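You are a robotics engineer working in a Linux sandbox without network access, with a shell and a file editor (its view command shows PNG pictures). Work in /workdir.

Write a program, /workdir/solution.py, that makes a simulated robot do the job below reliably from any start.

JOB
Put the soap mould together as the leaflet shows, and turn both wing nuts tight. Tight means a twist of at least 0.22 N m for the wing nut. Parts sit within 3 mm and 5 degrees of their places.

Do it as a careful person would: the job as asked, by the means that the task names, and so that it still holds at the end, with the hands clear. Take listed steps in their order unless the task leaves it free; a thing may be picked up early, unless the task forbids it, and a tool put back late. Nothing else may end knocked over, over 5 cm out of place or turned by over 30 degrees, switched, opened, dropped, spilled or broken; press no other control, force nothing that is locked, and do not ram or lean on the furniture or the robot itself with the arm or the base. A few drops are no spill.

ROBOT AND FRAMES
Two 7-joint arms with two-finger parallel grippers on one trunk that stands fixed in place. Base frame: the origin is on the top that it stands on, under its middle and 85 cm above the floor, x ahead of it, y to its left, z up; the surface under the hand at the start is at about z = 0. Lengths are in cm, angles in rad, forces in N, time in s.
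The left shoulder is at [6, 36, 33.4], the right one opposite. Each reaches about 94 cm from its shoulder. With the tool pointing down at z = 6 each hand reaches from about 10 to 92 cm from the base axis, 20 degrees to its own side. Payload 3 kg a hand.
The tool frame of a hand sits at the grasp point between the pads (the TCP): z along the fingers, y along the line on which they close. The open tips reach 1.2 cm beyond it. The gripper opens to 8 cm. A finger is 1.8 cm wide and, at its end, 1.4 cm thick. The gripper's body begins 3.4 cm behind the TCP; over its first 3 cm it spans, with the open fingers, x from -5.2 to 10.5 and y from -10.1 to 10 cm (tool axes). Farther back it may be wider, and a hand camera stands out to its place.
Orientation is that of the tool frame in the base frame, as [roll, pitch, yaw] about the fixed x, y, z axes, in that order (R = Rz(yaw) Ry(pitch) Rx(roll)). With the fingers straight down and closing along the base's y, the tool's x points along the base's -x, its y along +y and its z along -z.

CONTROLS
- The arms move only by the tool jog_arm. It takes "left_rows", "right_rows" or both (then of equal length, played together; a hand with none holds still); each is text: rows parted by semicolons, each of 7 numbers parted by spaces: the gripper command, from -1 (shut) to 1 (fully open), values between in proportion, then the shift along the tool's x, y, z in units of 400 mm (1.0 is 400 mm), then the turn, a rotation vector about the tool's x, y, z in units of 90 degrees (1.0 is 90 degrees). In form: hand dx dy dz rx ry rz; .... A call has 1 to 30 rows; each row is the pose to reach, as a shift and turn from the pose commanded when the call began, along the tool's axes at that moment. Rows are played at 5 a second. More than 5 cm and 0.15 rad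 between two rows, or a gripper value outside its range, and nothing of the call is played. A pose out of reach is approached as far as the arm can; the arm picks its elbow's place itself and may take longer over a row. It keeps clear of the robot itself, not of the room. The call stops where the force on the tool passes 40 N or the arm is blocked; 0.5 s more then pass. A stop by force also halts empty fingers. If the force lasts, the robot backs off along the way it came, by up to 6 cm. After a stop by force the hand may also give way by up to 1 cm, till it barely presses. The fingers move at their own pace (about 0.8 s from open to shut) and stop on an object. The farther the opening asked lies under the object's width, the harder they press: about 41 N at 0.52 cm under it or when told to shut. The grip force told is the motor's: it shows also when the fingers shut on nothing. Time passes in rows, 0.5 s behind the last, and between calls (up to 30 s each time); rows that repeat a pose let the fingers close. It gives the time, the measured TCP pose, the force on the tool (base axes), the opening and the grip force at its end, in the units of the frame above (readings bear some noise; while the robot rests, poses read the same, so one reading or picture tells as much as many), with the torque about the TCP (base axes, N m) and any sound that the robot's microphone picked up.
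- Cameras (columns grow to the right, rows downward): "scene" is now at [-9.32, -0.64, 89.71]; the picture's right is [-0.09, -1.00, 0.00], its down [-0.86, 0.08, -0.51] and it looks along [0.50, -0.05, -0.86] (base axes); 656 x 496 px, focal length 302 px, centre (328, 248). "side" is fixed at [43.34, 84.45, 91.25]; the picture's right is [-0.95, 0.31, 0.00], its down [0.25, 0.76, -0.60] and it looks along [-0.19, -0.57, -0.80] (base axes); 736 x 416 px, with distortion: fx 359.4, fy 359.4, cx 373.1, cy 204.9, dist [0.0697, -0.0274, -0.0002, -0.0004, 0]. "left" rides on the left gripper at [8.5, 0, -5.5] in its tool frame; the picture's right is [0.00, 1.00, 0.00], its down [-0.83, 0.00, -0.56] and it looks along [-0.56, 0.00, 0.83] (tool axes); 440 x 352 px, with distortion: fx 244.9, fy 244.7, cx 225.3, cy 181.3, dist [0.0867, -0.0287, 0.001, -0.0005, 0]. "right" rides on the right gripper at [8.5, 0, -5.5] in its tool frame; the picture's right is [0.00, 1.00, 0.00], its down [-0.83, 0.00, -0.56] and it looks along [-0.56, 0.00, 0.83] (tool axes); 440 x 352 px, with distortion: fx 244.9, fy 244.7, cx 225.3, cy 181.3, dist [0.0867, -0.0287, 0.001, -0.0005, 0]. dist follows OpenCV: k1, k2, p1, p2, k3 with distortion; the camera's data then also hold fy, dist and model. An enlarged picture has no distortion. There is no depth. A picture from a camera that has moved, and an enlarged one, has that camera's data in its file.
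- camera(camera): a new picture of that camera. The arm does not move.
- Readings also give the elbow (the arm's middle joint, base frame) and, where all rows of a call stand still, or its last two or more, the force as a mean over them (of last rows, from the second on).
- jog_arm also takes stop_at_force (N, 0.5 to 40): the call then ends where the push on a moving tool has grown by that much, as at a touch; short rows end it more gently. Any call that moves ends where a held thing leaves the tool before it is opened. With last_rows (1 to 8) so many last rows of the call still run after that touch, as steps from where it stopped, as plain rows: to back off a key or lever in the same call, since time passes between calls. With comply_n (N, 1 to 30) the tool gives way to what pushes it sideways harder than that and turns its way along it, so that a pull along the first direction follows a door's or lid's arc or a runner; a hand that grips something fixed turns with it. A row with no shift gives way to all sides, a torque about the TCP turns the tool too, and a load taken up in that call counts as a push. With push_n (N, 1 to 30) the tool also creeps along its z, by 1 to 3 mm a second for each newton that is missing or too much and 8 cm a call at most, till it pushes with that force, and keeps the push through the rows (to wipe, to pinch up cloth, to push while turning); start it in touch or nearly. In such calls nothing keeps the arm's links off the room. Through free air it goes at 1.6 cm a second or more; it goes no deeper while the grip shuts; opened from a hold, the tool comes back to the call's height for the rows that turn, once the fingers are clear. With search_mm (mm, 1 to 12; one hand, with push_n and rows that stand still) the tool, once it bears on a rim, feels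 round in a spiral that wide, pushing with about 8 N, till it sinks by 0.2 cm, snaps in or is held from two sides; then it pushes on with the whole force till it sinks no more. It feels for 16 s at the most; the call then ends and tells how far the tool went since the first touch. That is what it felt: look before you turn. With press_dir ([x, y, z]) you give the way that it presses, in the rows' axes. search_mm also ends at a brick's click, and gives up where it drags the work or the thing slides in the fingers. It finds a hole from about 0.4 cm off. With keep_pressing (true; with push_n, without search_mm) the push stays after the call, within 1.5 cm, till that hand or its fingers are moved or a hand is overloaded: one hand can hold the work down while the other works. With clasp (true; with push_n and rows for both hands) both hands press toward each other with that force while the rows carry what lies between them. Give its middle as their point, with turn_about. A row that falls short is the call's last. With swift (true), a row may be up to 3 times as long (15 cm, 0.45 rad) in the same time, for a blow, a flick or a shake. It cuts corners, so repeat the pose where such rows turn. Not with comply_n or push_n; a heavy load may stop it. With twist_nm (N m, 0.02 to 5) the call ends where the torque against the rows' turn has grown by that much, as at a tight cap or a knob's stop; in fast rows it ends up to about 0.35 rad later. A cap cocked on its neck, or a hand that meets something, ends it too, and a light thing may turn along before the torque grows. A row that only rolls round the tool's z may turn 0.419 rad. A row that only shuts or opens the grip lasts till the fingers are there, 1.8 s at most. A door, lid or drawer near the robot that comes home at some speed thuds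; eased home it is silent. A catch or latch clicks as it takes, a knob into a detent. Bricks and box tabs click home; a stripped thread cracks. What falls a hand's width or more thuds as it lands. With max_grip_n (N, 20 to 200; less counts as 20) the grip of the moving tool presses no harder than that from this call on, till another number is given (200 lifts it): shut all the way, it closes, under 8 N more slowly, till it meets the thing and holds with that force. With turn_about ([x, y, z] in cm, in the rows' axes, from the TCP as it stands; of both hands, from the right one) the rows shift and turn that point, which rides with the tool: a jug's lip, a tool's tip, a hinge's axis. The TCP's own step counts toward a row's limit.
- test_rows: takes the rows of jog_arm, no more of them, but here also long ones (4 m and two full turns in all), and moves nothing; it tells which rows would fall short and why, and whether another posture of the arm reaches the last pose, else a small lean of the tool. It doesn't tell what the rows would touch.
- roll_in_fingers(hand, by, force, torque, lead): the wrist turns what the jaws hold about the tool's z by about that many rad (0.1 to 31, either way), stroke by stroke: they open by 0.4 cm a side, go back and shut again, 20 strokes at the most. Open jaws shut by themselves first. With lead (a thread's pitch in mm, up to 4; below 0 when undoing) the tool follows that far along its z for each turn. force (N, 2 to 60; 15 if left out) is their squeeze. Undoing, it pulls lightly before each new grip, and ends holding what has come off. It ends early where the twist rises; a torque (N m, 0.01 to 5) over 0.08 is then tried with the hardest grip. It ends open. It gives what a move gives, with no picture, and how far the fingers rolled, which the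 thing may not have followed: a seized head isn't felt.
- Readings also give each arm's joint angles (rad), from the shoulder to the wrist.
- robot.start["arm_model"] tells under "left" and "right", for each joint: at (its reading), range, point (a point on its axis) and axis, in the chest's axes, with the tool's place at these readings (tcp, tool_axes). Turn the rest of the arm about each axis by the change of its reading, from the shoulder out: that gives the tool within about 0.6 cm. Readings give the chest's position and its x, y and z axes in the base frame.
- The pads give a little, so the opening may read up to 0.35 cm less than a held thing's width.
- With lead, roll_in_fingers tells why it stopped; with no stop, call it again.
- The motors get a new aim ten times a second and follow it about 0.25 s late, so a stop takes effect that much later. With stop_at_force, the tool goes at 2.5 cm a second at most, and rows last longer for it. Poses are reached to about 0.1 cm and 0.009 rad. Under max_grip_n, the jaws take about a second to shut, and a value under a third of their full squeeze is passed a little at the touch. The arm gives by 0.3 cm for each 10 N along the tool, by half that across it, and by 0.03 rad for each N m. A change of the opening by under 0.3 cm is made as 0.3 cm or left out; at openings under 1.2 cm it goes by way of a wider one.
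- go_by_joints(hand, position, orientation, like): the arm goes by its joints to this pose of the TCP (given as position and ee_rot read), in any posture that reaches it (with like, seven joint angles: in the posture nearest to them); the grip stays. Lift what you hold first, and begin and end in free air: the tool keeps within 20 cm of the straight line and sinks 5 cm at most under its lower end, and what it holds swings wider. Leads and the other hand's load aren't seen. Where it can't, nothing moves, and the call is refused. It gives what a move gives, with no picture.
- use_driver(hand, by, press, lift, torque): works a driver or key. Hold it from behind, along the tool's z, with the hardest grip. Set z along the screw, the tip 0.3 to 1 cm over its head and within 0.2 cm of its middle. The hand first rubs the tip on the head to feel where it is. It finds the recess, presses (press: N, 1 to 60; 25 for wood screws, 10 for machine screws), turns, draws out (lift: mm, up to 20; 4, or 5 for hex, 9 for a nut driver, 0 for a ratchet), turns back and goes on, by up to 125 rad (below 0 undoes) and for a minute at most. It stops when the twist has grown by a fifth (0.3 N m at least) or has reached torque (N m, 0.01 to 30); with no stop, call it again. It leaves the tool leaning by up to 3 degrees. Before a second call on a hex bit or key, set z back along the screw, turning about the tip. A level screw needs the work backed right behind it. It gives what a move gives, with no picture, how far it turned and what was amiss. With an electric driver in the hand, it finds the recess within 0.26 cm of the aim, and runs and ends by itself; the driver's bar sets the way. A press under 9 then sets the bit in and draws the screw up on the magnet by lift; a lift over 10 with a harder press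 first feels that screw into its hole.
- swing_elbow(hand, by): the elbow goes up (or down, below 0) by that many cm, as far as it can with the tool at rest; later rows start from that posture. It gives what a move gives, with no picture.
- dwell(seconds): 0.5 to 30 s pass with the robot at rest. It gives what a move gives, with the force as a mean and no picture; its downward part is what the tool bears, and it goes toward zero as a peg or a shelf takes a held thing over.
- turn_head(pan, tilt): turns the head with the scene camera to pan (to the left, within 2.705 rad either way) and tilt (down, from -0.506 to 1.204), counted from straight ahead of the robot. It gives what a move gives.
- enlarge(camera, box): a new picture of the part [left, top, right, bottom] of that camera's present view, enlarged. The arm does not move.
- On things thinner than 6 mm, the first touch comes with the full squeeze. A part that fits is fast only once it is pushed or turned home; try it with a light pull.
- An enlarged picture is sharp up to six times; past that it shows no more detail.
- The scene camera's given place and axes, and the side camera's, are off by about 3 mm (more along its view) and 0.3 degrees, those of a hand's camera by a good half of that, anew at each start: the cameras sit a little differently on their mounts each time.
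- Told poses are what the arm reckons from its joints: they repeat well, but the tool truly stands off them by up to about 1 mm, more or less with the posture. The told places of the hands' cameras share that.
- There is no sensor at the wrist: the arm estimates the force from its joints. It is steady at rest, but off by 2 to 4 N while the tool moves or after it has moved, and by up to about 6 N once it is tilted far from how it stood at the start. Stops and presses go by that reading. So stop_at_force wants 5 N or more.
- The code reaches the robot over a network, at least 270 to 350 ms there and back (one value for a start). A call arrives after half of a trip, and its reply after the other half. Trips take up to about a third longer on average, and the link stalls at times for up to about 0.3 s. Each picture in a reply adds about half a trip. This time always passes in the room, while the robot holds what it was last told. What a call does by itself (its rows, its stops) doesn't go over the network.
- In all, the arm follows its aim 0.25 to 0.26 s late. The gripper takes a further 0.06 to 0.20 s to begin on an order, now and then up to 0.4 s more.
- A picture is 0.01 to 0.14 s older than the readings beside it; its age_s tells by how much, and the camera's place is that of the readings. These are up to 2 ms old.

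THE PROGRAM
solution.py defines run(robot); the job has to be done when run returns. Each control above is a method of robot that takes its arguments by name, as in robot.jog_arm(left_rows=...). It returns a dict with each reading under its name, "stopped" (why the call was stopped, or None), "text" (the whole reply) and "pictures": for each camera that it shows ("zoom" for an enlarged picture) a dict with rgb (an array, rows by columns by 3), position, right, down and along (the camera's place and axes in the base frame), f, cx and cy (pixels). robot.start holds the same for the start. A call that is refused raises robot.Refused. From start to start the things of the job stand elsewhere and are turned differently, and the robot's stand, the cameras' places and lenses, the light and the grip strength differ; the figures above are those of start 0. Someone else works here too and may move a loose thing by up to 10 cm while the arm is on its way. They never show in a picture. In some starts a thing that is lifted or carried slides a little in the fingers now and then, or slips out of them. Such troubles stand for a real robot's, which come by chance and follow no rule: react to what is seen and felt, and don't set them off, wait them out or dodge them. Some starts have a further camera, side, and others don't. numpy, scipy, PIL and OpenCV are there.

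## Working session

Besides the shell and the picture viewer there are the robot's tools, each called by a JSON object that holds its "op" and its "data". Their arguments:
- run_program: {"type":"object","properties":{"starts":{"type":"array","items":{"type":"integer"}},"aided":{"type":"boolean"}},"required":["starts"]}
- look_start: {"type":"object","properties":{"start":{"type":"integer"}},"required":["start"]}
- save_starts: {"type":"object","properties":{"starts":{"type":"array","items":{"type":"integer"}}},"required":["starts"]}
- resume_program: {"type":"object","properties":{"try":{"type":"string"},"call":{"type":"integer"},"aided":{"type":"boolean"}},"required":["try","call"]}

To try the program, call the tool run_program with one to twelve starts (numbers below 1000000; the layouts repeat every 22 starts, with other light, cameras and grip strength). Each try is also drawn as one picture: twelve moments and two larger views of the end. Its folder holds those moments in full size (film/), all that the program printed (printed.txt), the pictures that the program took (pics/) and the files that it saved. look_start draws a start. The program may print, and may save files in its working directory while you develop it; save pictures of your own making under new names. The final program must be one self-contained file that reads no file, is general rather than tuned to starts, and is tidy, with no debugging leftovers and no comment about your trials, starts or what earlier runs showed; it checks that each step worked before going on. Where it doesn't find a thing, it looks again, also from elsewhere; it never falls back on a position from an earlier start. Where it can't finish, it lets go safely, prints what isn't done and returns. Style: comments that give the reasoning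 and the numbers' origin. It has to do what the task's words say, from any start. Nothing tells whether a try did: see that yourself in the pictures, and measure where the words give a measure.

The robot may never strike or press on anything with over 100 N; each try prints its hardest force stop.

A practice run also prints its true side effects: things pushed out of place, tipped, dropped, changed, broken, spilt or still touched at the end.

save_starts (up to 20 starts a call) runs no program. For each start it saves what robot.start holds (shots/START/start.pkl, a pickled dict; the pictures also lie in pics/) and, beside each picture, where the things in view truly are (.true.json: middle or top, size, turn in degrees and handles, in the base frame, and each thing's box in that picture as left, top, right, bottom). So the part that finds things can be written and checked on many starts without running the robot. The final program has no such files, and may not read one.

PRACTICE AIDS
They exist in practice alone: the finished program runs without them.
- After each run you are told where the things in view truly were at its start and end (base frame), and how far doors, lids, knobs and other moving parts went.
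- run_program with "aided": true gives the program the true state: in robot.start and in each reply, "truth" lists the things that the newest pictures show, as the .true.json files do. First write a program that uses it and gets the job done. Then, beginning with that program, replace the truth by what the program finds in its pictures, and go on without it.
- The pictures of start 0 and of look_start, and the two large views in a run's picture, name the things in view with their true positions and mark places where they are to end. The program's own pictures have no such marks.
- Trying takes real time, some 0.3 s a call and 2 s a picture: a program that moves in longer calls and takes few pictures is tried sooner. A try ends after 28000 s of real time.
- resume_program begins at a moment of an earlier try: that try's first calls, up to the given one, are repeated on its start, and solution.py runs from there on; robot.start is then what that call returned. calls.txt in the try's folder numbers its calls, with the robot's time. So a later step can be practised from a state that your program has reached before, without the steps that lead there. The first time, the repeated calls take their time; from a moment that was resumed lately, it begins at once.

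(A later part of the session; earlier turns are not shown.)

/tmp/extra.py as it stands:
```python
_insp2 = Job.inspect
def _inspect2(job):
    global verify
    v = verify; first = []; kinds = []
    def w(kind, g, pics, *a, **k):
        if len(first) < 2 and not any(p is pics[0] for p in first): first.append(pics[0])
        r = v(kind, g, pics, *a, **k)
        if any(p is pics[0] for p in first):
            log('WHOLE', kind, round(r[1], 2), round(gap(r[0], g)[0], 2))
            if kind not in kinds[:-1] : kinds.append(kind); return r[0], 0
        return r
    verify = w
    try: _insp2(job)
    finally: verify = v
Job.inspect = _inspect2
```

```bash
cd /workdir && cat dev/src/00_head.py dev/src/10_geometry.py dev/src/20_shapes.py dev/src/25_bench.py; cat dev/tp.py dev/mc.py
```

```text
"""Puts the soap mould together as its leaflet shows, and turns both wing nuts tight.

The leaflet's order: two sides, the long divider, two ends, three cross dividers, two clamp
blocks, two wing nuts.

All is measured with the hands' cameras, by laying the edges of known shapes on those in enlarged
pictures: first the base, then each part before it is taken, in the fingers, and in its seat.
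A part that no hand can bring straight in is stood up on the floor, handed to the other arm or
drawn out into the open. A check that fails raises a Setback: the hands are emptied, the part is
looked for, and the step is planned anew.
"""

import collections
import contextlib
import functools
import itertools
import random

import cv2
import numpy as np
from scipy.spatial.transform import Rotation


# ----------------------------------------------------------------------------
# Poses: 4 x 4 matrices, lengths in cm
# ----------------------------------------------------------------------------

X, Y, Z = np.eye(3)
DEG = np.pi / 180


def pose(position=(0, 0, 0), axes=np.eye(3)):
    matrix = np.eye(4)
    matrix[:3, :3], matrix[:3, 3] = axes, position
    return matrix


def shift(x=0.0, y=0.0, z=0.0):
    return pose((x, y, z))


def turn(axis, angle=1.0):
    return pose(axes=cv2.Rodrigues(np.asarray(axis, float) * angle)[0])


def inv(matrix):
    return pose(-matrix[:3, :3].T @ matrix[:3, 3], matrix[:3, :3].T)


def carry(matrix, points):
    """The points as they lie once `matrix` has moved them."""
    return np.asarray(points, float) @ matrix[:3, :3].T + matrix[:3, 3]


def unit(vectors):
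    return vectors / np.maximum(np.linalg.norm(vectors, axis=-1, keepdims=True), 1e-9)


def cross(a, b):
    """The same as np.cross, but several times as fast on small arrays."""
    return a[..., [1, 2, 0]] * b[..., [2, 0, 1]] - a[..., [2, 0, 1]] * b[..., [1, 2, 0]]


def step_of(matrix):
    """A pose as six numbers: its shift and its rotation vector."""
    return np.r_[matrix[:3, 3], Rotation.from_matrix(matrix[:3, :3]).as_rotvec()]


def from_step(step):
    return pose(step[:3], cv2.Rodrigues(np.asarray(step[3:], float))[0])


def gap(a, b):
    """Distance and angle between two poses."""
    step = step_of(inv(a) @ b)
    return np.linalg.norm(step[:3]), np.linalg.norm(step[3:])


def between(a, b, share):
    return a @ from_step(step_of(inv(a) @ b) * share)


def lifted(matrix, height):
    return shift(z=height) @ matrix


def tool_pose(position, closing, pointing):
    """The tool with its fingers along `pointing`, closing along `closing`."""
    y, z = unit(np.asarray(closing, float)), unit(np.asarray(pointing, float))
    return pose(position, np.c_[np.cross(y, z), y, z])


def from_above(position, yaw, tilt=0.0):
    """The tool pointing down. At no yaw its camera is on the robot's side; tilt raises the camera."""
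    return pose(position) @ turn(Z, yaw) @ turn(Y, np.pi + tilt)


def yaw_of(matrix):
    return np.arctan2(matrix[1, 0], matrix[0, 0])


# ----------------------------------------------------------------------------
# Shapes
# ----------------------------------------------------------------------------

def box(xs, ys, zs):
    """A box, as the matrix that maps the cube from -1 to 1 onto it."""
    low, high = np.array([sorted(xs), sorted(ys), sorted(zs)], float).T
    return pose((low + high) / 2, np.diag((high - low) / 2))


def post(x, y, radius, height):
    """Four boxes that make an eight-sided post round a cylinder."""
    arm = box((-radius, radius), (-0.42 * radius, 0.42 * radius), (0, height))
    return [shift(x, y) @ turn(Z, k * np.pi / 4) @ arm for k in range(4)]


def clearance(moving, fixed, far=4.0):
    """For each set of boxes in `moving`, its least gap to the boxes `fixed`, at most `far`.

    Two boxes are apart by at least the widest gap along a face's normal or across
    two of their edges (the separating axis theorem).
    """
    boxes = moving.reshape(-1, 4, 4)
    gaps = np.full(len(boxes), float(far))
    for first in range(0, len(boxes), 1000):  # in lots, to spare memory
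        lot = boxes[first:first + 1000]
        spans = [np.abs(each[:, :3, :3]).sum(2) for each in (lot, fixed)]
        rough = np.abs(lot[:, None, :3, 3] - fixed[:, :3, 3]) - spans[0][:, None] - spans[1]
        mine, theirs = np.nonzero((rough < far).all(2))
        a, b = (each[:, :3, :3].transpose(0, 2, 1) for each in (lot[mine], fixed[theirs]))
        across = cross(unit(a)[:, :, None], unit(b)[:, None]).reshape(-1, 9, 3) + 1e-6 * Z
        ways = unit(np.concatenate([a, b, across], 1))
        offset = (lot[mine, :3, 3] - fixed[theirs, :3, 3])[..., None]
        extent = np.abs(ways @ np.concatenate([a, b], 1).transpose(0, 2, 1)).sum(2)
        np.minimum.at(gaps, first + mine, (np.abs(ways @ offset)[..., 0] - extent).max(1))
    return gaps.reshape(moving.shape[:-2]).min(-1)


def prism(outline, axis, low, high):
    """A convex outline drawn out along an axis, as the corners of its two ends."""
    return np.array([np.insert(np.array(outline, float), axis, end, axis=1) for end in (low, high)])


def slab(xs, ys, zs):
    return prism([(xs[0], ys[0]), (xs[1], ys[0]), (xs[1], ys[1]), (xs[0], ys[1])], 2, *zs)


def rod(radius, low, high, y=0.0):
    angles = np.arange(24) * np.pi / 12
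    return prism(np.c_[radius * np.cos(angles), y + radius * np.sin(angles)], 2, low, high)


def spread(length, spacing):
    """Shares of a length, about `spacing` apart and clear of its ends."""
    count = max(1, round(length / spacing))
    return (np.arange(count) + 0.5) / count


class Shape:
    """A thing made of convex prisms, with points sown along its edges and over its faces."""

    def __init__(self, prisms, spacing, holes=(), boxes=None):
        self.prisms = prisms
        self.corners = np.concatenate([each.reshape(-1, 3) for each in prisms])
        self.low, self.high = self.corners.min(0), self.corners.max(0)
        self.middle = (self.low + self.high) / 2
        self.size = np.linalg.norm(self.high - self.low)
        self.boxes = np.array([box(*zip(self.low, self.high))] if boxes is None else boxes)
        planes = [self._planes(each) for each in prisms]
        self.planes = np.concatenate(planes)
        self.firsts = np.cumsum([0] + [len(each) for each in planes[:-1]])

        edges = np.concatenate([self._edges(each, spacing) for each in prisms])
        points, ways, faces, smooth = edges[:, :3], edges[:, 3:6], edges[:, 6:9], edges[:, 12] > 0
        # Where prisms join flush there is no edge: the material fills half the way round, or all.
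        angles = (np.arange(24)[:, None, None] + 0.5) * np.pi / 12
        ring = points + 0.02 * (np.cos(angles) * faces + np.sin(angles) * np.cross(ways, faces))
        filled = sum(self.holds(each).astype(int) for each in ring)
        keep = np.where(smooth, filled < 14, (np.abs(filled - 12) > 1) & (filled < 23))
        edges[filled > 13, 6:12] = 0  # a hollow edge is never an outline
        rims = [self._edges(each, spacing) for each in holes]
        rims = [np.c_[rim[:, :6], np.zeros((len(rim), 7))][rim[:, 12] == 0] for rim in rims]
        edges = np.concatenate([edges[keep]] + rims)
        self.points, self.ways, self.smooth = edges[:, :3], edges[:, 3:6], edges[:, 12] > 0
        self.faces = edges[:, 6:12].reshape(-1, 2, 3)

        spots = np.concatenate([self._spots(each, plane, 2 * spacing) for each, plane in zip(prisms, planes)])
        self.spots = spots[~self.holds(spots)]

    @staticmethod
    def _planes(corners):
        """Outward normals and offsets: first of the sides, then of the two ends."""
        axis = unit(corners[1, 0] - corners[0, 0])
        normals = np.r_[unit(np.cross(np.roll(corners[0], -1, 0) - corners[0], axis)), [-axis, axis]]
        anchors = np.r_[corners[0], corners[:, 0]]
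        normals *= np.sign(((anchors - corners.mean((0, 1))) * normals).sum(1))[:, None]
        return np.c_[normals, -(normals * anchors).sum(1)]

    @classmethod
    def _edges(cls, corners, spacing):
        """Rows of: point, way, the normals of the two faces, whether it only stands for a curve."""
        normals, count = cls._planes(corners)[:, :3], corners.shape[1]
        lines = [(corners[0, k], corners[1, k], k, (k - 1) % count, count > 12) for k in range(count)]
        lines += [(corners[end, k], corners[end, (k + 1) % count], k, count + end, False)
                  for k in range(count) for end in (0, 1)]
        return np.array([np.r_[a + share * (b - a), unit(b - a), normals[one], normals[other], smooth]
                         for a, b, one, other, smooth in lines if count > 12 or np.linalg.norm(b - a) > 0.3
                         for share in spread(np.linalg.norm(b - a), spacing)])

    @staticmethod
    def _spots(corners, planes, spacing):
        """Points just off the faces."""
        count = corners.shape[1]
        spots = [end.mean(0) + share * (corner - end.mean(0)) + 0.01 * plane[:3]
                 for end, plane in zip(corners, planes[count:])
                 for corner in end[::1 + count // 8] for share in (0.3, 0.65)]
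        for k in range(0, count, 1 + count // 12):
            along, up = corners[0, (k + 1) % count] - corners[0, k], corners[1, k] - corners[0, k]
            spots += [corners[0, k] + a * along + b * up + 0.01 * planes[k, :3]
                      for a in spread(np.linalg.norm(along), spacing) for b in spread(np.linalg.norm(up), spacing)]
        return np.array(spots)

    def holds(self, points):
        depth = points @ self.planes[:, :3].T + self.planes[:, 3]
        return (np.maximum.reduceat(depth, self.firsts, axis=-1) < 0).any(-1)

    def hides(self, points, eye):
        """Which points the shape hides from an eye, all in its own frame."""
        points = points + 0.03 * unit(eye - points)
        start = points @ self.planes[:, :3].T + self.planes[:, 3]
        rate = (eye - points) @ self.planes[:, :3].T + 1e-12
        share = -start / rate
        enter = np.maximum.reduceat(np.where(rate < 0, share, 0), self.firsts, axis=-1)
        leave = np.minimum.reduceat(np.where(rate > 0, share, 1), self.firsts, axis=-1)
        return (np.maximum(enter, 0) < np.minimum(leave, 1)).any(-1)


def board(length, thickness, height, notches, upward):
    """A board standing on z = 0 along x; `notches` gives the middle and width of each."""
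    depth, bevel = 2.25, 0.2
    stops = [-length / 2] + [x + side * width / 2 for x, width in notches for side in (-1, 1)] + [length / 2]
    outlines = [[(-length / 2, 0), (length / 2, 0), (length / 2, height - depth), (-length / 2, height - depth)]]
    for left, right in zip(stops[::2], stops[1::2]):
        outlines.append(
            [(left, height - depth), (right, height - depth)]
            + ([(right, height - bevel), (right - bevel, height)] if right < stops[-1] else [(right, height)])
            + ([(left + bevel, height), (left, height - bevel)] if left > stops[0] else [(left, height)]))
    return Shape([prism([(x, z if upward else height - z) for x, z in outline], 1, -thickness / 2, thickness / 2)
                  for outline in outlines], 0.5)


# The kit, as measured in enlarged pictures. Every part stands on z = 0 as it does in the mould.
THIN, THICK = 0.52, 1.32  # widths of the notches and grooves: 0.12 over the boards
BOARD_TOP, GROOVE_FLOOR, BASE_TOP, MOULD_TOP = 0.9, 2.1, 2.7, 7.1
SIDE_X, END_Y, CELL_Y, STUD_Y = 5.8, 8.9, 4.25, 11.45
STUD_TOP, THREAD_TOP, BLOCK_TOP = 9.6, 8.7, 8.1

CELL_NOTCHES = [(-CELL_Y, THIN), (0, THIN), (CELL_Y, THIN)]
NUT_ROLL = 16 * DEG  # a lying nut rolls this far, till the tip of one wing is down
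WING = np.array([(0.74, 0.25), (1.87, 0.7), (2.07, 1.9), (1.42, 2.07), (0.7, 1.23)])
SHAPES = {
    "side": board(21, 1.2, 5, [(-END_Y, THICK), *CELL_NOTCHES, (END_Y, THICK)], True),
    "long divider": board(16.3, 0.4, 5, CELL_NOTCHES, True),
    "end": board(15, 1.2, 4.4, [(-SIDE_X, THICK), (SIDE_X, THICK)], False),
    "cross divider": board(15, 0.4, 4.4, [(-SIDE_X, THICK), (0, THIN), (SIDE_X, THICK)], False),
    "clamp block": Shape([slab((-1.8, 1.8), (-1.3, 1.3), (0, 5.4)), slab((1.8, 3.1), (-1.3, 1.3), (4.4, 5.4))],
                         0.3, holes=[rod(0.39, 0, 5.4)],
                         boxes=[box((-1.8, 1.8), (-1.3, 1.3), (0, 5.4)), box((1.8, 3.1), (-1.3, 1.3), (4.4, 5.4))]),
    "wing nut": Shape([rod(0.8, 0, 1.2), prism(WING, 1, -0.16, 0.16), prism(WING * (-1, 1), 1, -0.16, 0.16)],
                      0.17, holes=[rod(0.35, 0, 1.2)],
                      boxes=[box((-0.8, 0.8), (-0.8, 0.8), (0, 1.2)), box((-1.9, 1.9), (-0.16, 0.16), (0.4, 1.5))]
                      + [box((way * 1.15, way * 2.07), (-0.16, 0.16), (0.7, 2.07)) for way in (1, -1)]),
}


def base_shape():
    """The base with its grooves and studs. Its frame, on the table under the base's middle with
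    y through the studs and x away from the robot, is the frame of the mould."""
    strips = [(-8, -SIDE_X - THICK / 2, 0), (-SIDE_X - THICK / 2, -SIDE_X + THICK / 2, 10.56),
              (-SIDE_X + THICK / 2, -THIN / 2, 0)]
    strips += [(-THIN / 2, THIN / 2, 8.21)] + [(-high, -low, groove) for low, high, groove in strips]
    prisms = [slab((-8, 8), (-13.4, 13.4), (BOARD_TOP, GROOVE_FLOOR))]
    for low, high, groove in strips:
        prisms += [slab((low, high), ys, (GROOVE_FLOOR, BASE_TOP))
                   for ys in ([(-13.4, -groove), (groove, 13.4)] if groove else [(-13.4, 13.4)])]
    prisms += [rod(0.3, BASE_TOP, STUD_TOP, y) for y in (-STUD_Y, STUD_Y)]
    studs = [box((-0.3, 0.3), (y - 0.3, y + 0.3), (BASE_TOP, STUD_TOP)) for y in (-STUD_Y, STUD_Y)]
    return Shape(prisms, 0.6, boxes=[box((-8, 8), (-13.4, 13.4), (0, BASE_TOP))] + studs)


BASE = base_shape()


# ----------------------------------------------------------------------------
# What takes up room
# ----------------------------------------------------------------------------

# In the frame of the mould: the board that the base is cleated to, and the bars of its two racks.
BOARD = box((-16.7, 9.8), (-30.2, 27.8), (0, BOARD_TOP))
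FIXTURE = np.array(
    [BOARD, box((-9.1, 9.1), (-9.2, 9.2), (0, 2.3)), box((-4.8, 4.8), (-14.5, 14.5), (0, 2.3))]
    + [box((x - 0.7, x + 0.7), (16.2, 27.2), (0, 2.4)) for x in (-9.95, 3.05)]
    + [box((x - 0.7, x + 0.7), (-29.8, -15.2), (0, 2.4)) for x in (-4.6, 1.7)])
# The slots of the racks, where the boards are kept standing.
SLOTS = [(kind, shift(x, y, 1.2)) for x, slots in (
    (-3.42, [("side", 17.73), ("long divider", 21.66), ("side", 25.58)]),
    (-1.44, [("end", -16.89), ("end", -20.19), ("cross divider", -23.11), ("cross divider", -25.81),
             ("cross divider", -28.52)])) for kind, y in slots]
# What stands round the board, each with about 0.5 cm to spare.
SURROUNDINGS = np.array([
    box((-4.8, 7.5), (-47, -35.6), (0, 17.1)), box((-3.1, 5.7), (-47, -36.6), (0, 21.7)),  # flaker
    box((-12.5, -4), (-45, -39.4), (0, 16)), box((-7, -4), (-45, -37.5), (0, 5.5)),  # its crank and its drawer
    box((0.5, 40), (28, 75), (0, 7)), box((4, 40), (28, 75), (0, 14)),  # leaflet, leaning back
    box((7.5, 40), (28, 75), (0, 20)), box((10.5, 40), (28, 75), (0, 32)),
    box((10.9, 22), (13, 22), (0, 24.5)), box((18.5, 40), (-8, 28), (0, 26.5)),  # spray bottles
    box((11.8, 16.5), (-22, -10), (0, 5.6)),  # batteries
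    box((19, 40), (-47, 28), (0, 8)), box((-25, 1), (38, 75), (0, 8)),  # trays and other small things
    box((30, 40), (-90, 90), (0, 70))])  # wall
# In the robot's frame: the table, and the mast of the head.
STAND = np.array([box((-20, 80), (-100, 100), (-9, 0)),
                  box((-6, 5.8), (-5.8, 5.8), (0, 5)), box((-16, 4), (-4.5, 4.5), (0, 100))])
OPEN_AIR = np.array([30.0, 0, 30])  # between the arms and over the board: room to turn the hand

# The hand in the tool's frame: body, cable box, camera and its stalk, wrist.
CAMERA = pose((8.5, 0, -5.5), unit(np.array([(0, 1, 0), (-0.83, 0, -0.56), (-0.56, 0, 0.83)])).T)
HAND = [box((-2.3, 2.3), (-10.3, 10.3), (-11, -3.3)), box((-5.5, -2), (-2.1, 2.1), (-8.3, -4)),
        CAMERA @ box((-2.2, 2.2), (-1.75, 1.75), (-2.5, 0.4)), box((2, 8), (-1.5, 1.5), (-10.5, -6.5)),
        box((-3, 3), (-9.5, 9.5), (-17, -11)), box((-5, 5), (-5, 5), (-29, -11))]
# A finger, from its pad outward. Behind the pad its back slopes out by 0.75 cm for each cm.
FINGER = np.array([box((-0.9, 0.9), (0, 1.4), (-2, 1.2)), box((-1.1, 1.1), (0, 2.7), (-3.3, -2)),
                   pose((0, 1.3, -1.2), [(1, 0, 0), (0, 0.7, -0.6), (0, 0, 0.8)])])


def hand_boxes(opening):
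    """The six boxes of the fingers, then those of the rest of the hand."""
    finger = shift(y=opening / 2) @ FINGER
    return np.concatenate([finger, turn(Z, np.pi) @ finger, HAND])


@functools.cache
def assembly(seats):
    """The base with boards in their seats as one shape. Each seat is a kind and six numbers."""
    return Shape(BASE.prisms + [carry(from_step(np.array(seat)), each) for kind, *seat in seats
                                for each in SHAPES[kind].prisms], 0.6)


class Part:
    """One part of the kit and where it was last known to be."""

    def __init__(self, kind, where):
        self.kind, self.shape, self.pose = kind, SHAPES[kind], where
        self.is_board = self.shape.size > 10
        self.visited = []  # the poses it has been taken from
        self.seat = None  # its place in the mould, once it is there
        self.tight = False

    @property
    def boxes(self):
        return self.pose @ self.shape.boxes

    @property
    def middle(self):
        return carry(self.pose, self.shape.middle)


class Bench:
    """The mould's frame and the parts found so far."""

    def __init__(self):
        self.frame = None
        self.parts = []
        self.stand = STAND

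    def boxes(self, without=()):
        if self.frame is None:
            # Until the base is found, keep above everything that could stand on the table.
            return np.concatenate([self.stand, [box((10, 80), (-75, 75), (0, 27))]])
        return np.concatenate([self.stand, self.frame @ np.concatenate([FIXTURE, SURROUNDINGS, BASE.boxes])]
                              + [part.boxes for part in self.parts if part not in without])

    def hiders(self, without=()):
        return [(BASE, self.frame)] + [(part.shape, part.pose) for part in self.parts if part not in without]

    def seated(self):
        return [part for part in self.parts if part.seat is not None]

    def floor(self, points):
        """Height of the board or the table at some points."""
        inside = np.abs(carry(np.linalg.inv(self.frame @ BOARD), points)[..., :2]).max(-1) < 1
        return np.where(inside, BOARD_TOP, 0.0)

    def laid(self, shape, where):
        """A pose, raised or lowered till a thing of that shape touches the floor."""
        corners = carry(where, shape.corners)
        return lifted(where, (self.floor(corners) - corners[:, 2]).max())


from ds import *
def tape(run):
    d=pickle.load(open(f'/workdir/runs/{run}/tape.pkl','rb'))
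    for name,k,r in d['tape'][1:]:
        if isinstance(r,dict):
            for p in (r.get('pictures') or {}).values(): p['rgb']=cv2.imdecode(p['rgb'],1)
    return d
class Refused(Exception): pass
class End(BaseException): pass
class Replay:
    Refused=Refused
    def __init__(s,d): s.t=d['tape']; s.start=s.t[0][2]; s.i=0
    def __getattr__(s,name):
        def call(**k):
            s.i+=1
            if s.i>=len(s.t) or s.t[s.i][0]!=name: raise End(f'{s.i} {name} {k}')
            r=s.t[s.i][2]
            if isinstance(r,str): raise Refused(r)
            return r
        return call
def job_at(run,call):
    """a Job with the state saved at that call and the readings of then"""
    d=tape(run); job=Job(Replay(d)); s=pickle.loads(d['states'][call]); n=d['resume'][0] if d['resume'] else 0
    for i,(name,k,r) in enumerate(d['tape'][1:]):
        if n>=call: break
        if isinstance(r,dict):
            n+=1; job.left.robot.i=i+1
            if name not in('enlarge','camera','test_rows'): job.left.readings.update(r)
    job.bench.frame=s['frame']
    for q in s['parts']:
        p=Part(q['kind'],q['pose']); p.__dict__.update(q); job.bench.parts.append(p)
    for a in job.arms: a.__dict__.update(s['arms'][a.side])
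    return job
import os,lib
def fits(run):
    """[(call,name,args,kwargs,result,truth)] with today's classes"""
    d=pickle.load(open(f'/workdir/runs/{run}/tape.pkl','rb')); cache={}
    def back(x):
        if isinstance(x,dict):
            if 'PIC' in x:
                p=Picture.__new__(Picture); p.__dict__.update(x['v']); p.fingers=[(CUBE,f) for f in p.fingers]
                if x['PIC'] not in cache: cache[x['PIC']]=cv2.imdecode(d['pics'][x['PIC']],1).astype(np.float32)
                p.rgb=cache[x['PIC']]; return p
            if 'SHAPE' in x: n=x['SHAPE']; return assembly(n) if isinstance(n,tuple) else SHAPES.get(n) or getattr(lib,n)
            if 'BENCH' in x:
                b=Bench(); b.frame,b.stand,ps=x['BENCH']
                for q in ps: p=Part(q['kind'],q['pose']); p.__dict__.update(q); b.parts.append(p)
                return b
        return [back(y) for y in x] if isinstance(x,list) else x
    class F:
        def __init__(s,f): s.n,s.name,s.f,s.truth=f[0],f[1],f,f[5]
        a=property(lambda s: back(s.f[2])); k=property(lambda s:{n:back(v) for n,v in s.f[3].items()}); r=property(lambda s: back(s.f[4]))
    return [F(f) for f in d['fits']]
def overlay(p,items,k=1.5):
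    k=k if p.size[0]<500 else k/2
    im=cv2.resize(bgr(p),None,fx=k,fy=k,interpolation=cv2.INTER_CUBIC)
    for j,(shape,where,h) in enumerate(items):
        pts,ac=p.edges_of(shape,where,h); s=edge_support(shape,where,p,h)
        for (u,v),g in zip((p.project(carry(where,pts))+.5)*k-.5,s):
            cv2.circle(im,(int(round(u*16)),int(round(v*16))),14,[(0,255,0),(255,255,0)][j%2] if g>.2 else (0,0,255),-1,cv2.LINE_AA,4)
    return im
"""mc.py kind first last : random loose poses, planning chain only"""
from pl import *
import lib
def random_pose(rg,b,part,kind):
    sh=part.shape
    for _ in range(999):
        if os.environ.get('NEAR'): xy=(rg.uniform(-24,-5),rg.uniform(-30,22))
        else: xy=(rg.uniform(-26,12),rg.uniform(-34,28))
        if kind=='wing nut': R=np.eye(4) if rg.random()<.2 else turn(X,90*DEG)@turn(Z,rg.choice([-1,1])*NUT_ROLL)
        elif kind=='clamp block': R=[np.eye(4),turn(X,90*DEG),turn(X,-90*DEG),turn(Y,-90*DEG),turn(X,180*DEG)][rg.choice(5,p=[.3,.25,.25,.15,.05])]
        else: R=turn(X,rg.choice([-90,90])*DEG)
        w=b.laid(sh,b.frame@shift(*xy)@turn(Z,rg.uniform(0,6.3))@R@pose(-sh.middle)); c=carry(w,sh.corners)
        if b.floor(carry(w,sh.middle))<b.floor(c).max(): continue
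        ob=b.boxes((part,)); ob=ob[ob[:,2,3]+np.abs(ob[:,2,:3]).sum(1)>c[:,2].min()+.3]
        if clearance(w@sh.boxes,ob)>0: return w
def step(job,kind,seat):
    parts=job.loose(kind)[:1]; arms=job.arms
    p=cheapest(plan_fit(arms,q,seat) for q in parts)
    if not parts[0].is_board and (p is None or p.cost>9):
        d=cheapest(plan_detour(arms,q,seat) for q in parts)
        if d and d is cheapest([p,d]): return 'via',d
    if p: return 'fit',p
    if kind!='wing nut':
        h=plan_handover(arms,parts[0],seat)
        if h: return 'hand',h[1]
    p=plan_drag(arms,parts[0])
    return ('drag',p) if p else ('NONE',None)
def case(kind,seed):
    rg=np.random.default_rng(seed); n=int(rg.integers(22)); job,b=scene(n)
    ks=[i for i,(k,_) in enumerate(LEAFLET) if k==kind]; k=int(rg.choice(ks)); advance(job,k); seat=LEAFLET[k][1]
    part=job.loose(kind)[0]; part.pose=random_pose(rg,b,part,kind); return rg,n,job,b,part,seat
if __name__=='__main__':
  kind={'nut':'wing nut','block':'clamp block','cross':'cross divider','long':'long divider'}.get(sys.argv[1],sys.argv[1])
  for seed in (range(int(sys.argv[2]),int(sys.argv[3])) if sys.argv[2]!='=' else map(int,sys.argv[3:])):
    rg,n,job,b,part,seat=case(kind,seed); t0=time.time(); line=[]
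    head=f"{seed} L{n} base{b.frame[:2,3].round()} rel{(part.middle-b.frame[:3,3])[:2].round(1)} up{part.pose[2,:3].round(1)} yaw{yaw_of(part.pose)/DEG:.0f}"
    for _ in range(10):
        how,p=step(job,kind,seat); line.append(how+(f"({p.cost:.0f})" if p else ''))
        if how in('fit','hand','NONE'): break
        part.visited.append(part.pose)
        if how=='via': w=settled(part,p.target)
        else:
            w=pose((p.target-part.pose)[:3,3]*rg.uniform(.75,1))@part.pose; m=carry(w,part.shape.middle); line[-1]+=str((m-b.frame[:3,3])[:2].round())
            w=pose(m)@turn(Z,rg.normal()*.12)@pose(-m)@w
            if kind=='wing nut' and abs(w[2,2])<.7: w=tool_pose(m,Z,w[:3,2]*(1,1,0))@turn(Z,rg.choice([-1,1])*NUT_ROLL)@pose(-part.shape.middle)
            w=b.laid(part.shape,w)
        part.pose=w
    print('OK  ' if how in('fit','hand') else 'FAIL',head,' '.join(line),f'{time.time()-t0:.0f}s',flush=True); rough_reach.cache_clear()
```

```bash
cd /workdir && cat dev/src/50_arm.py; cat dev/mk.py; cat dev/lg
```

```text
# ----------------------------------------------------------------------------
# Moving an arm
# ----------------------------------------------------------------------------

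# The first joint stays turned a little inward, so that the shoulder's bulges point away from the bench.
PARKED = np.array([0.3, -0.65, -1.0, 2.1, -0.55, 1.4, -0.8])


class Setback(Exception):
    """A step did not work out; the job goes on from a fresh look."""


class Stuck(Setback):
    """No way on is known, and only a better look could bring one up."""


class Arm:
    """One arm, its gripper and its camera."""

    def __init__(self, robot, side, readings, bench):
        self.robot, self.side, self.readings, self.bench = robot, side, readings, bench
        self.chain = Chain(robot.start, side)
        self.other = None
        # The pose it is making for, and those at which something went wrong, with how much that tells against them.
        self.errand, self.mishaps = None, []
        # Rows count from the commanded pose, which no reading gives.
        self.aim = self.pose
        self.opening = float(np.clip(self.width, 0, 8))
        # The part in the fingers, how it was taken, and its pose in the tool's frame.
        self.held, self.grasp, self.hold = None, None, None
        # How the camera truly sits against where it is said to be, and how it sees the base's wood.
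        self.mount, self.wood = np.eye(4), None
        x, y, _ = self.chain.shoulder
        # Its foot and column, with the 1.5 cm that the robot keeps clear of itself.
        self.column = np.array([box((x - 17, x), (y - 10, y + 10), (0, 10)),
                                *post(x, y, 9.3, 10), *post(x, y, 8.3, 42)])
        bench.stand = np.concatenate([bench.stand, self.column])
        self.parked = np.concatenate([self.chain.limbs(PARKED, 1.5)[0], self.chain.forward(PARKED)[0] @ hand_boxes(8)])

    def read(self, name):
        return np.array(self.readings[f"{self.side}_{name}"], float)

    @property
    def pose(self):
        return pose(self.read("position"), Rotation.from_euler("xyz", self.read("ee_rot")).as_matrix())

    @property
    def joints(self):
        return self.read("joint angles")

    @property
    def roll(self):
        """How far the last joint has turned the hand about its fingers, from the middle of its range."""
        return (self.joints[6] - self.chain.mid[6]) * np.sign(self.chain.axes[6] @ self.chain.tool[:3, 2])

    @property
    def width(self):
        return float(self.read("gripper_width"))

    # Room

    def boxes(self):
        """The hand and what it holds, in the tool's frame."""
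        hand = hand_boxes(self.width)
        return np.concatenate([hand, self.hold @ self.held.shape.boxes]) if self.held else hand

    def obstacles(self):
        """What the hand has to keep off. The other arm counts as it stands now."""
        other = self.other
        return np.concatenate([self.bench.boxes((self.held, other.held)),
                               other.chain.limbs(other.joints, 1.5)[0], other.pose @ other.boxes()])

    def forearm_room(self, joints):
        """The gap between the forearm and the bench's things, or the other arm's column."""
        fixed = self.bench.boxes((self.held, self.other.held))
        not_own = ~(fixed[:, None] == self.column).all((2, 3)).any(1)
        return clearance(self.chain.limbs(joints)[:, 4:], fixed[not_own])

    def above(self, tool, least):
        """A pose at least so far above this one, and little more, at which the hand is in free air."""
        poses = np.array([lifted(tool, height) for height in least + np.arange(12)])
        room = clearance(poses[:, None] @ self.boxes(), self.obstacles())
        return poses[(np.minimum(room, 1.5) - 0.08 * np.arange(12)).argmax()]

    def posture(self, target, near=None, below=None):
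        """The best joint angles for a pose and what they cost, or (None, inf).

        With `below`, the arm has to get from there to that second pose as well.
        """
        joints = self.chain.postures(target)
        if not len(joints):
            return None, np.inf

        def strain(joints):
            room = self.forearm_room(joints)
            return np.where(room > 0.2, self.chain.strain(joints) + 0.5 * np.maximum(0, 2 - room), np.inf)

        cost = strain(joints)
        if below is not None:
            lower, arrived = self.chain.solve(below, joints, hold_third=True)
            arrived &= (self.chain.room(lower) > 0.12) & (np.abs(lower - joints).max(1) < 1)
            cost = np.where(arrived, np.maximum(cost, strain(lower)), np.inf)
        if near is not None:
            cost += 0.1 * np.abs(joints - near).sum(1)
        return (joints[cost.argmin()], cost.min()) if cost.min() < np.inf else (None, np.inf)

    def approach(self, goal, near=None):
        """The same for coming down to a pose past the other arm. Where that went wrong before, it costs more."""
        room = clearance(np.array([lifted(goal, height) @ HAND for height in (0, 4, 8)]), self.other.parked).min()
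        joints, cost = self.posture(lifted(goal, 7), near, goal) if room > 0.5 else (None, np.inf)
        return joints, cost + max(0, 2 - room) + sum(
            weight for failed, weight in self.mishaps if np.less(gap(failed, goal), (4, 0.4)).all())

    # Straight moves

    def play(self, poses, **options):
        """One call of jog_arm through these tool poses; returns why it stopped, if it did."""
        steps = [step_of(inv(self.aim) @ row) / np.repeat([40, np.pi / 2], 3) for row in poses]
        rows = "; ".join(" ".join(f"{n:.5f}" for n in (self.opening / 4 - 1, *step)) for step in steps)
        reply = self.robot.jog_arm(**{f"{self.side}_rows": rows}, **options)
        self.readings.update(reply)
        distance, angle = gap(poses[-1], self.pose)
        if reply["stopped"] or "push_n" in options or distance > 0.6 or angle > 0.1:
            way = poses[-1][:3, 3] - self.aim[:3, 3]
            if "row's line" in str(reply["stopped"]) and np.linalg.norm(way) > 0.05:
                share = (self.pose[:3, 3] - self.aim[:3, 3]) @ way / (way @ way)
                self.aim = between(self.aim, poses[-1], share)
            else:
                self.aim = self.pose
            if not reply["stopped"] and "push_n" not in options:
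                return "the arm fell short"
        else:
            self.aim = poses[-1]
        return reply["stopped"]

    def line(self, target, stride=3.0, **options):
        """Straight to a pose. A row may be 5 cm and 0.15 rad long."""
        start = self.aim
        distance, angle = gap(start, target)
        count = int(max(1, np.ceil(distance / stride), np.ceil(angle / 0.12)))
        poses = [between(start, target, (k + 1) / count) for k in range(count)] + [target]
        for first in range(0, len(poses), 30):
            stopped = self.play(poses[first:first + 30], **options)
            if stopped:
                return stopped
        return None

    def grip(self, opening):
        self.opening = float(np.clip(opening, 0, 8))
        self.play([self.aim] * 2)

    # Moves by the joints

    def route(self, target, joints, refused=()):
        """Stops on a clear way to a posture, or None. Between stops the joints turn evenly.

        `refused` lists the legs, as pairs of postures, that the robot would not go.
        """
        boxes, obstacles = self.boxes(), self.obstacles()
        shares = np.linspace(0, 1, 25)[:, None]
        # 1.5 cm of room all the way, unless the way begins or ends nearer to something.
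        least = min(1.5, clearance(np.array([self.pose, target])[:, None] @ boxes, obstacles).min() - 0.3)
        least_forearm = min(1.5, self.forearm_room(np.array([self.joints, joints])).min() - 0.2)

        Stop = collections.namedtuple("Stop", "tool joints")
        verdicts = {}

        def clear(a, b):
            key = np.r_[a.joints, b.joints].tobytes()
            if key not in verdicts:
                path = a.joints + shares * (b.joints - a.joints)
                tools = self.chain.forward(path)[0]
                places = tools[:, :3, 3]
                # The robot itself refuses a way that sinks by 5 cm or strays by 20.
                verdicts[key] = (
                    min(places[0, 2], places[-1, 2]) - places[:, 2].min() < 4
                    and np.linalg.norm(places - places[0] - shares * (places[-1] - places[0]), axis=1).max() < 18
                    and all(np.abs(np.subtract(leg, (a.joints, b.joints))).max() > 0.15 for leg in refused)
                    and clearance(tools[:, None] @ boxes, obstacles, 2).min() > least
                    and self.forearm_room(path).min() > least_forearm)
            return verdicts[key]

        def stop_at(position, like):
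            """The tool turned as it is in a posture, but at another place."""
            moved = pose(position, self.chain.forward(like)[0][0, :3, :3])
            (found,), (arrived,) = self.chain.solve(moved, like)
            good = arrived and np.abs(found - like).max() < 1.2 and self.chain.room(found) > 0.1
            return [Stop(moved, found)] if good else []

        def way_on(way, move, like):
            return [way + [stop] for stop in stop_at(way[-1].tool[:3, 3] + move, like) if clear(way[-1], stop)]

        def plain_ways(end):
            """Ways out of an end that don't turn the hand: upward, or toward the open middle."""
            inward = OPEN_AIR - end.tool[:3, 3]
            moves = [4 * Z, 10 * Z, 22 * Z, 0.4 * inward, inward] + [10 * unit(inward * mask) for mask in (X, Y, X + Y)]
            return [way for move in moves if np.linalg.norm(move) > 3 for way in way_on([end], move, end.joints)]

        def random_ways(ways, far_end):
            """Out of a tight corner: a step any way from any stop, turning a little toward the far end."""
            return [new for way in chance.choices(ways, k=16) for new in way_on(
                way, 0.2 * (OPEN_AIR - way[-1].tool[:3, 3]) + [chance.gauss(0, 5) for _ in range(3)],
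                way[-1].joints + chance.random() ** 2 * (far_end.joints - way[-1].joints) / 2)]

        def length(way):
            return sum(6 + gap(a.tool, b.tool)[0] for a, b in zip(way, way[1:]))

        start, goal, chance = Stop(self.pose, self.joints), Stop(target, joints), random.Random(len(refused))
        exits, entries, tried = [[start]], [[goal]], set()
        for attempt in range(12):
            # Joints swing the hand in an arc; more legs hold it nearer to the straight line.
            links = sorted((a + b + 8 * legs, k, m, legs) for (k, a), (m, b), legs in itertools.product(
                enumerate(map(length, exits)), enumerate(map(length, entries)), (1, 2, 3) if attempt else (1,))
                if (k, m, legs) not in tried)
            for _, k, m, legs in links[:250] if attempt < 2 else chance.sample(links, min(len(links), 60)):
                tried.add((k, m, legs))
                first, last = exits[k][-1], entries[m][-1]
                middle = [stop for share in np.arange(1, legs) / legs for stop in stop_at(
                    (first.tool + share * (last.tool - first.tool))[:3, 3],
                    first.joints + share * (last.joints - first.joints))]
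                if all(clear(a, b) for a, b in zip([first] + middle, middle + [last])):
                    return exits[k][1:] + middle + entries[m][::-1]
            exits += random_ways(exits, goal) if attempt else plain_ways(start)
            entries += random_ways(entries, start) if attempt else plain_ways(goal)
        return None

    def travel(self, target, joints=None):
        """Through free air to a pose."""
        if joints is None:
            joints = self.posture(target, self.joints)[0]
        refused = []
        while joints is not None and len(refused) < 6 and (stops := self.route(target, joints, refused)):
            for stop, like in stops:
                try:
                    reply = self.robot.go_by_joints(
                        hand=self.side, position=stop[:3, 3].tolist(), like=like.tolist(),
                        orientation=Rotation.from_matrix(stop[:3, :3]).as_euler("xyz").tolist())
                except self.robot.Refused:
                    refused.append((self.joints, like))
                    break
                self.readings.update(reply)
                self.aim = stop
                if reply["stopped"] or gap(stop, self.pose)[0] > 1:
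                    self.aim = self.pose
                    raise Setback(f"the {self.side} arm was stopped on its way: {reply['stopped']}")
            else:
                return
        raise Setback(f"the {self.side} arm has no clear way")

    def hover(self, goal, height):
        """Through free air to some height over a pose, in a posture that can go down to it."""
        target, self.errand = self.above(goal, height), goal
        joints, _ = self.posture(target, self.joints, goal)
        if joints is None:
            raise Setback(f"the {self.side} arm does not reach there")
        self.travel(target, joints)

    def park(self):
        """Out to its own side, high over the table and out of the other arm's way."""
        if np.abs(self.joints - PARKED).max() > 0.1:
            self.travel(self.chain.forward(PARKED)[0][0], PARKED)


"""mk.py [run_folder call]... [extra.py]: builds solution.py with the trace (and states to resume from)"""
import sys,glob,pickle,base64
src=''.join(open(f).read() for f in sorted(glob.glob('/workdir/dev/src/*.py')))
open('/workdir/dev/lib.py','w').write(src)
tr=open('/workdir/dev/trace.py').read().replace('#HOOKS',open('/workdir/dev/hooks.py').read())
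a=sys.argv[1:]; out=[]
if len(a)%2: tr=tr.replace('_run = run',open(a.pop()).read()+'\n_run = run')
for run,n in zip(a[::2],map(int,a[1::2])):
    d=pickle.load(open(f'/workdir/runs/{run}/tape.pkl','rb')); k=d['resume'][0] if d['resume'] else 0; t=0
    for name,_,r in d['tape'][1:]:
        if k>=n: break
        if isinstance(r,dict): k+=1; t=r.get('t',t)
    out.append((n,base64.b64encode(d['states'][n]),t))
if out: tr=tr.replace('RESUMES = []',f'RESUMES = {out!r}')
open('/workdir/solution.py','w').write(src+tr)
#!/bin/bash
# lg RUN [from [to]] : the main events of a run
awk -v a=${2:-0} -v b=${3:-99999} '($1>=a && $1<=b) || $1!~/^[0-9]+$/' /workdir/runs/$1/log.txt | grep -E "${P:-INSPECT|SETBACK|take |drag [lr]|hand_over|set_down|put_back|recognise ->|tighten|torque|Error|REFUSED|File}" | grep -v "^ *[0-9]* *[0-9.]* *\. jog.*twist" | sed 's/wing nut/nut/g; s/  */ /g' | cut -c1-${W:-190}
```

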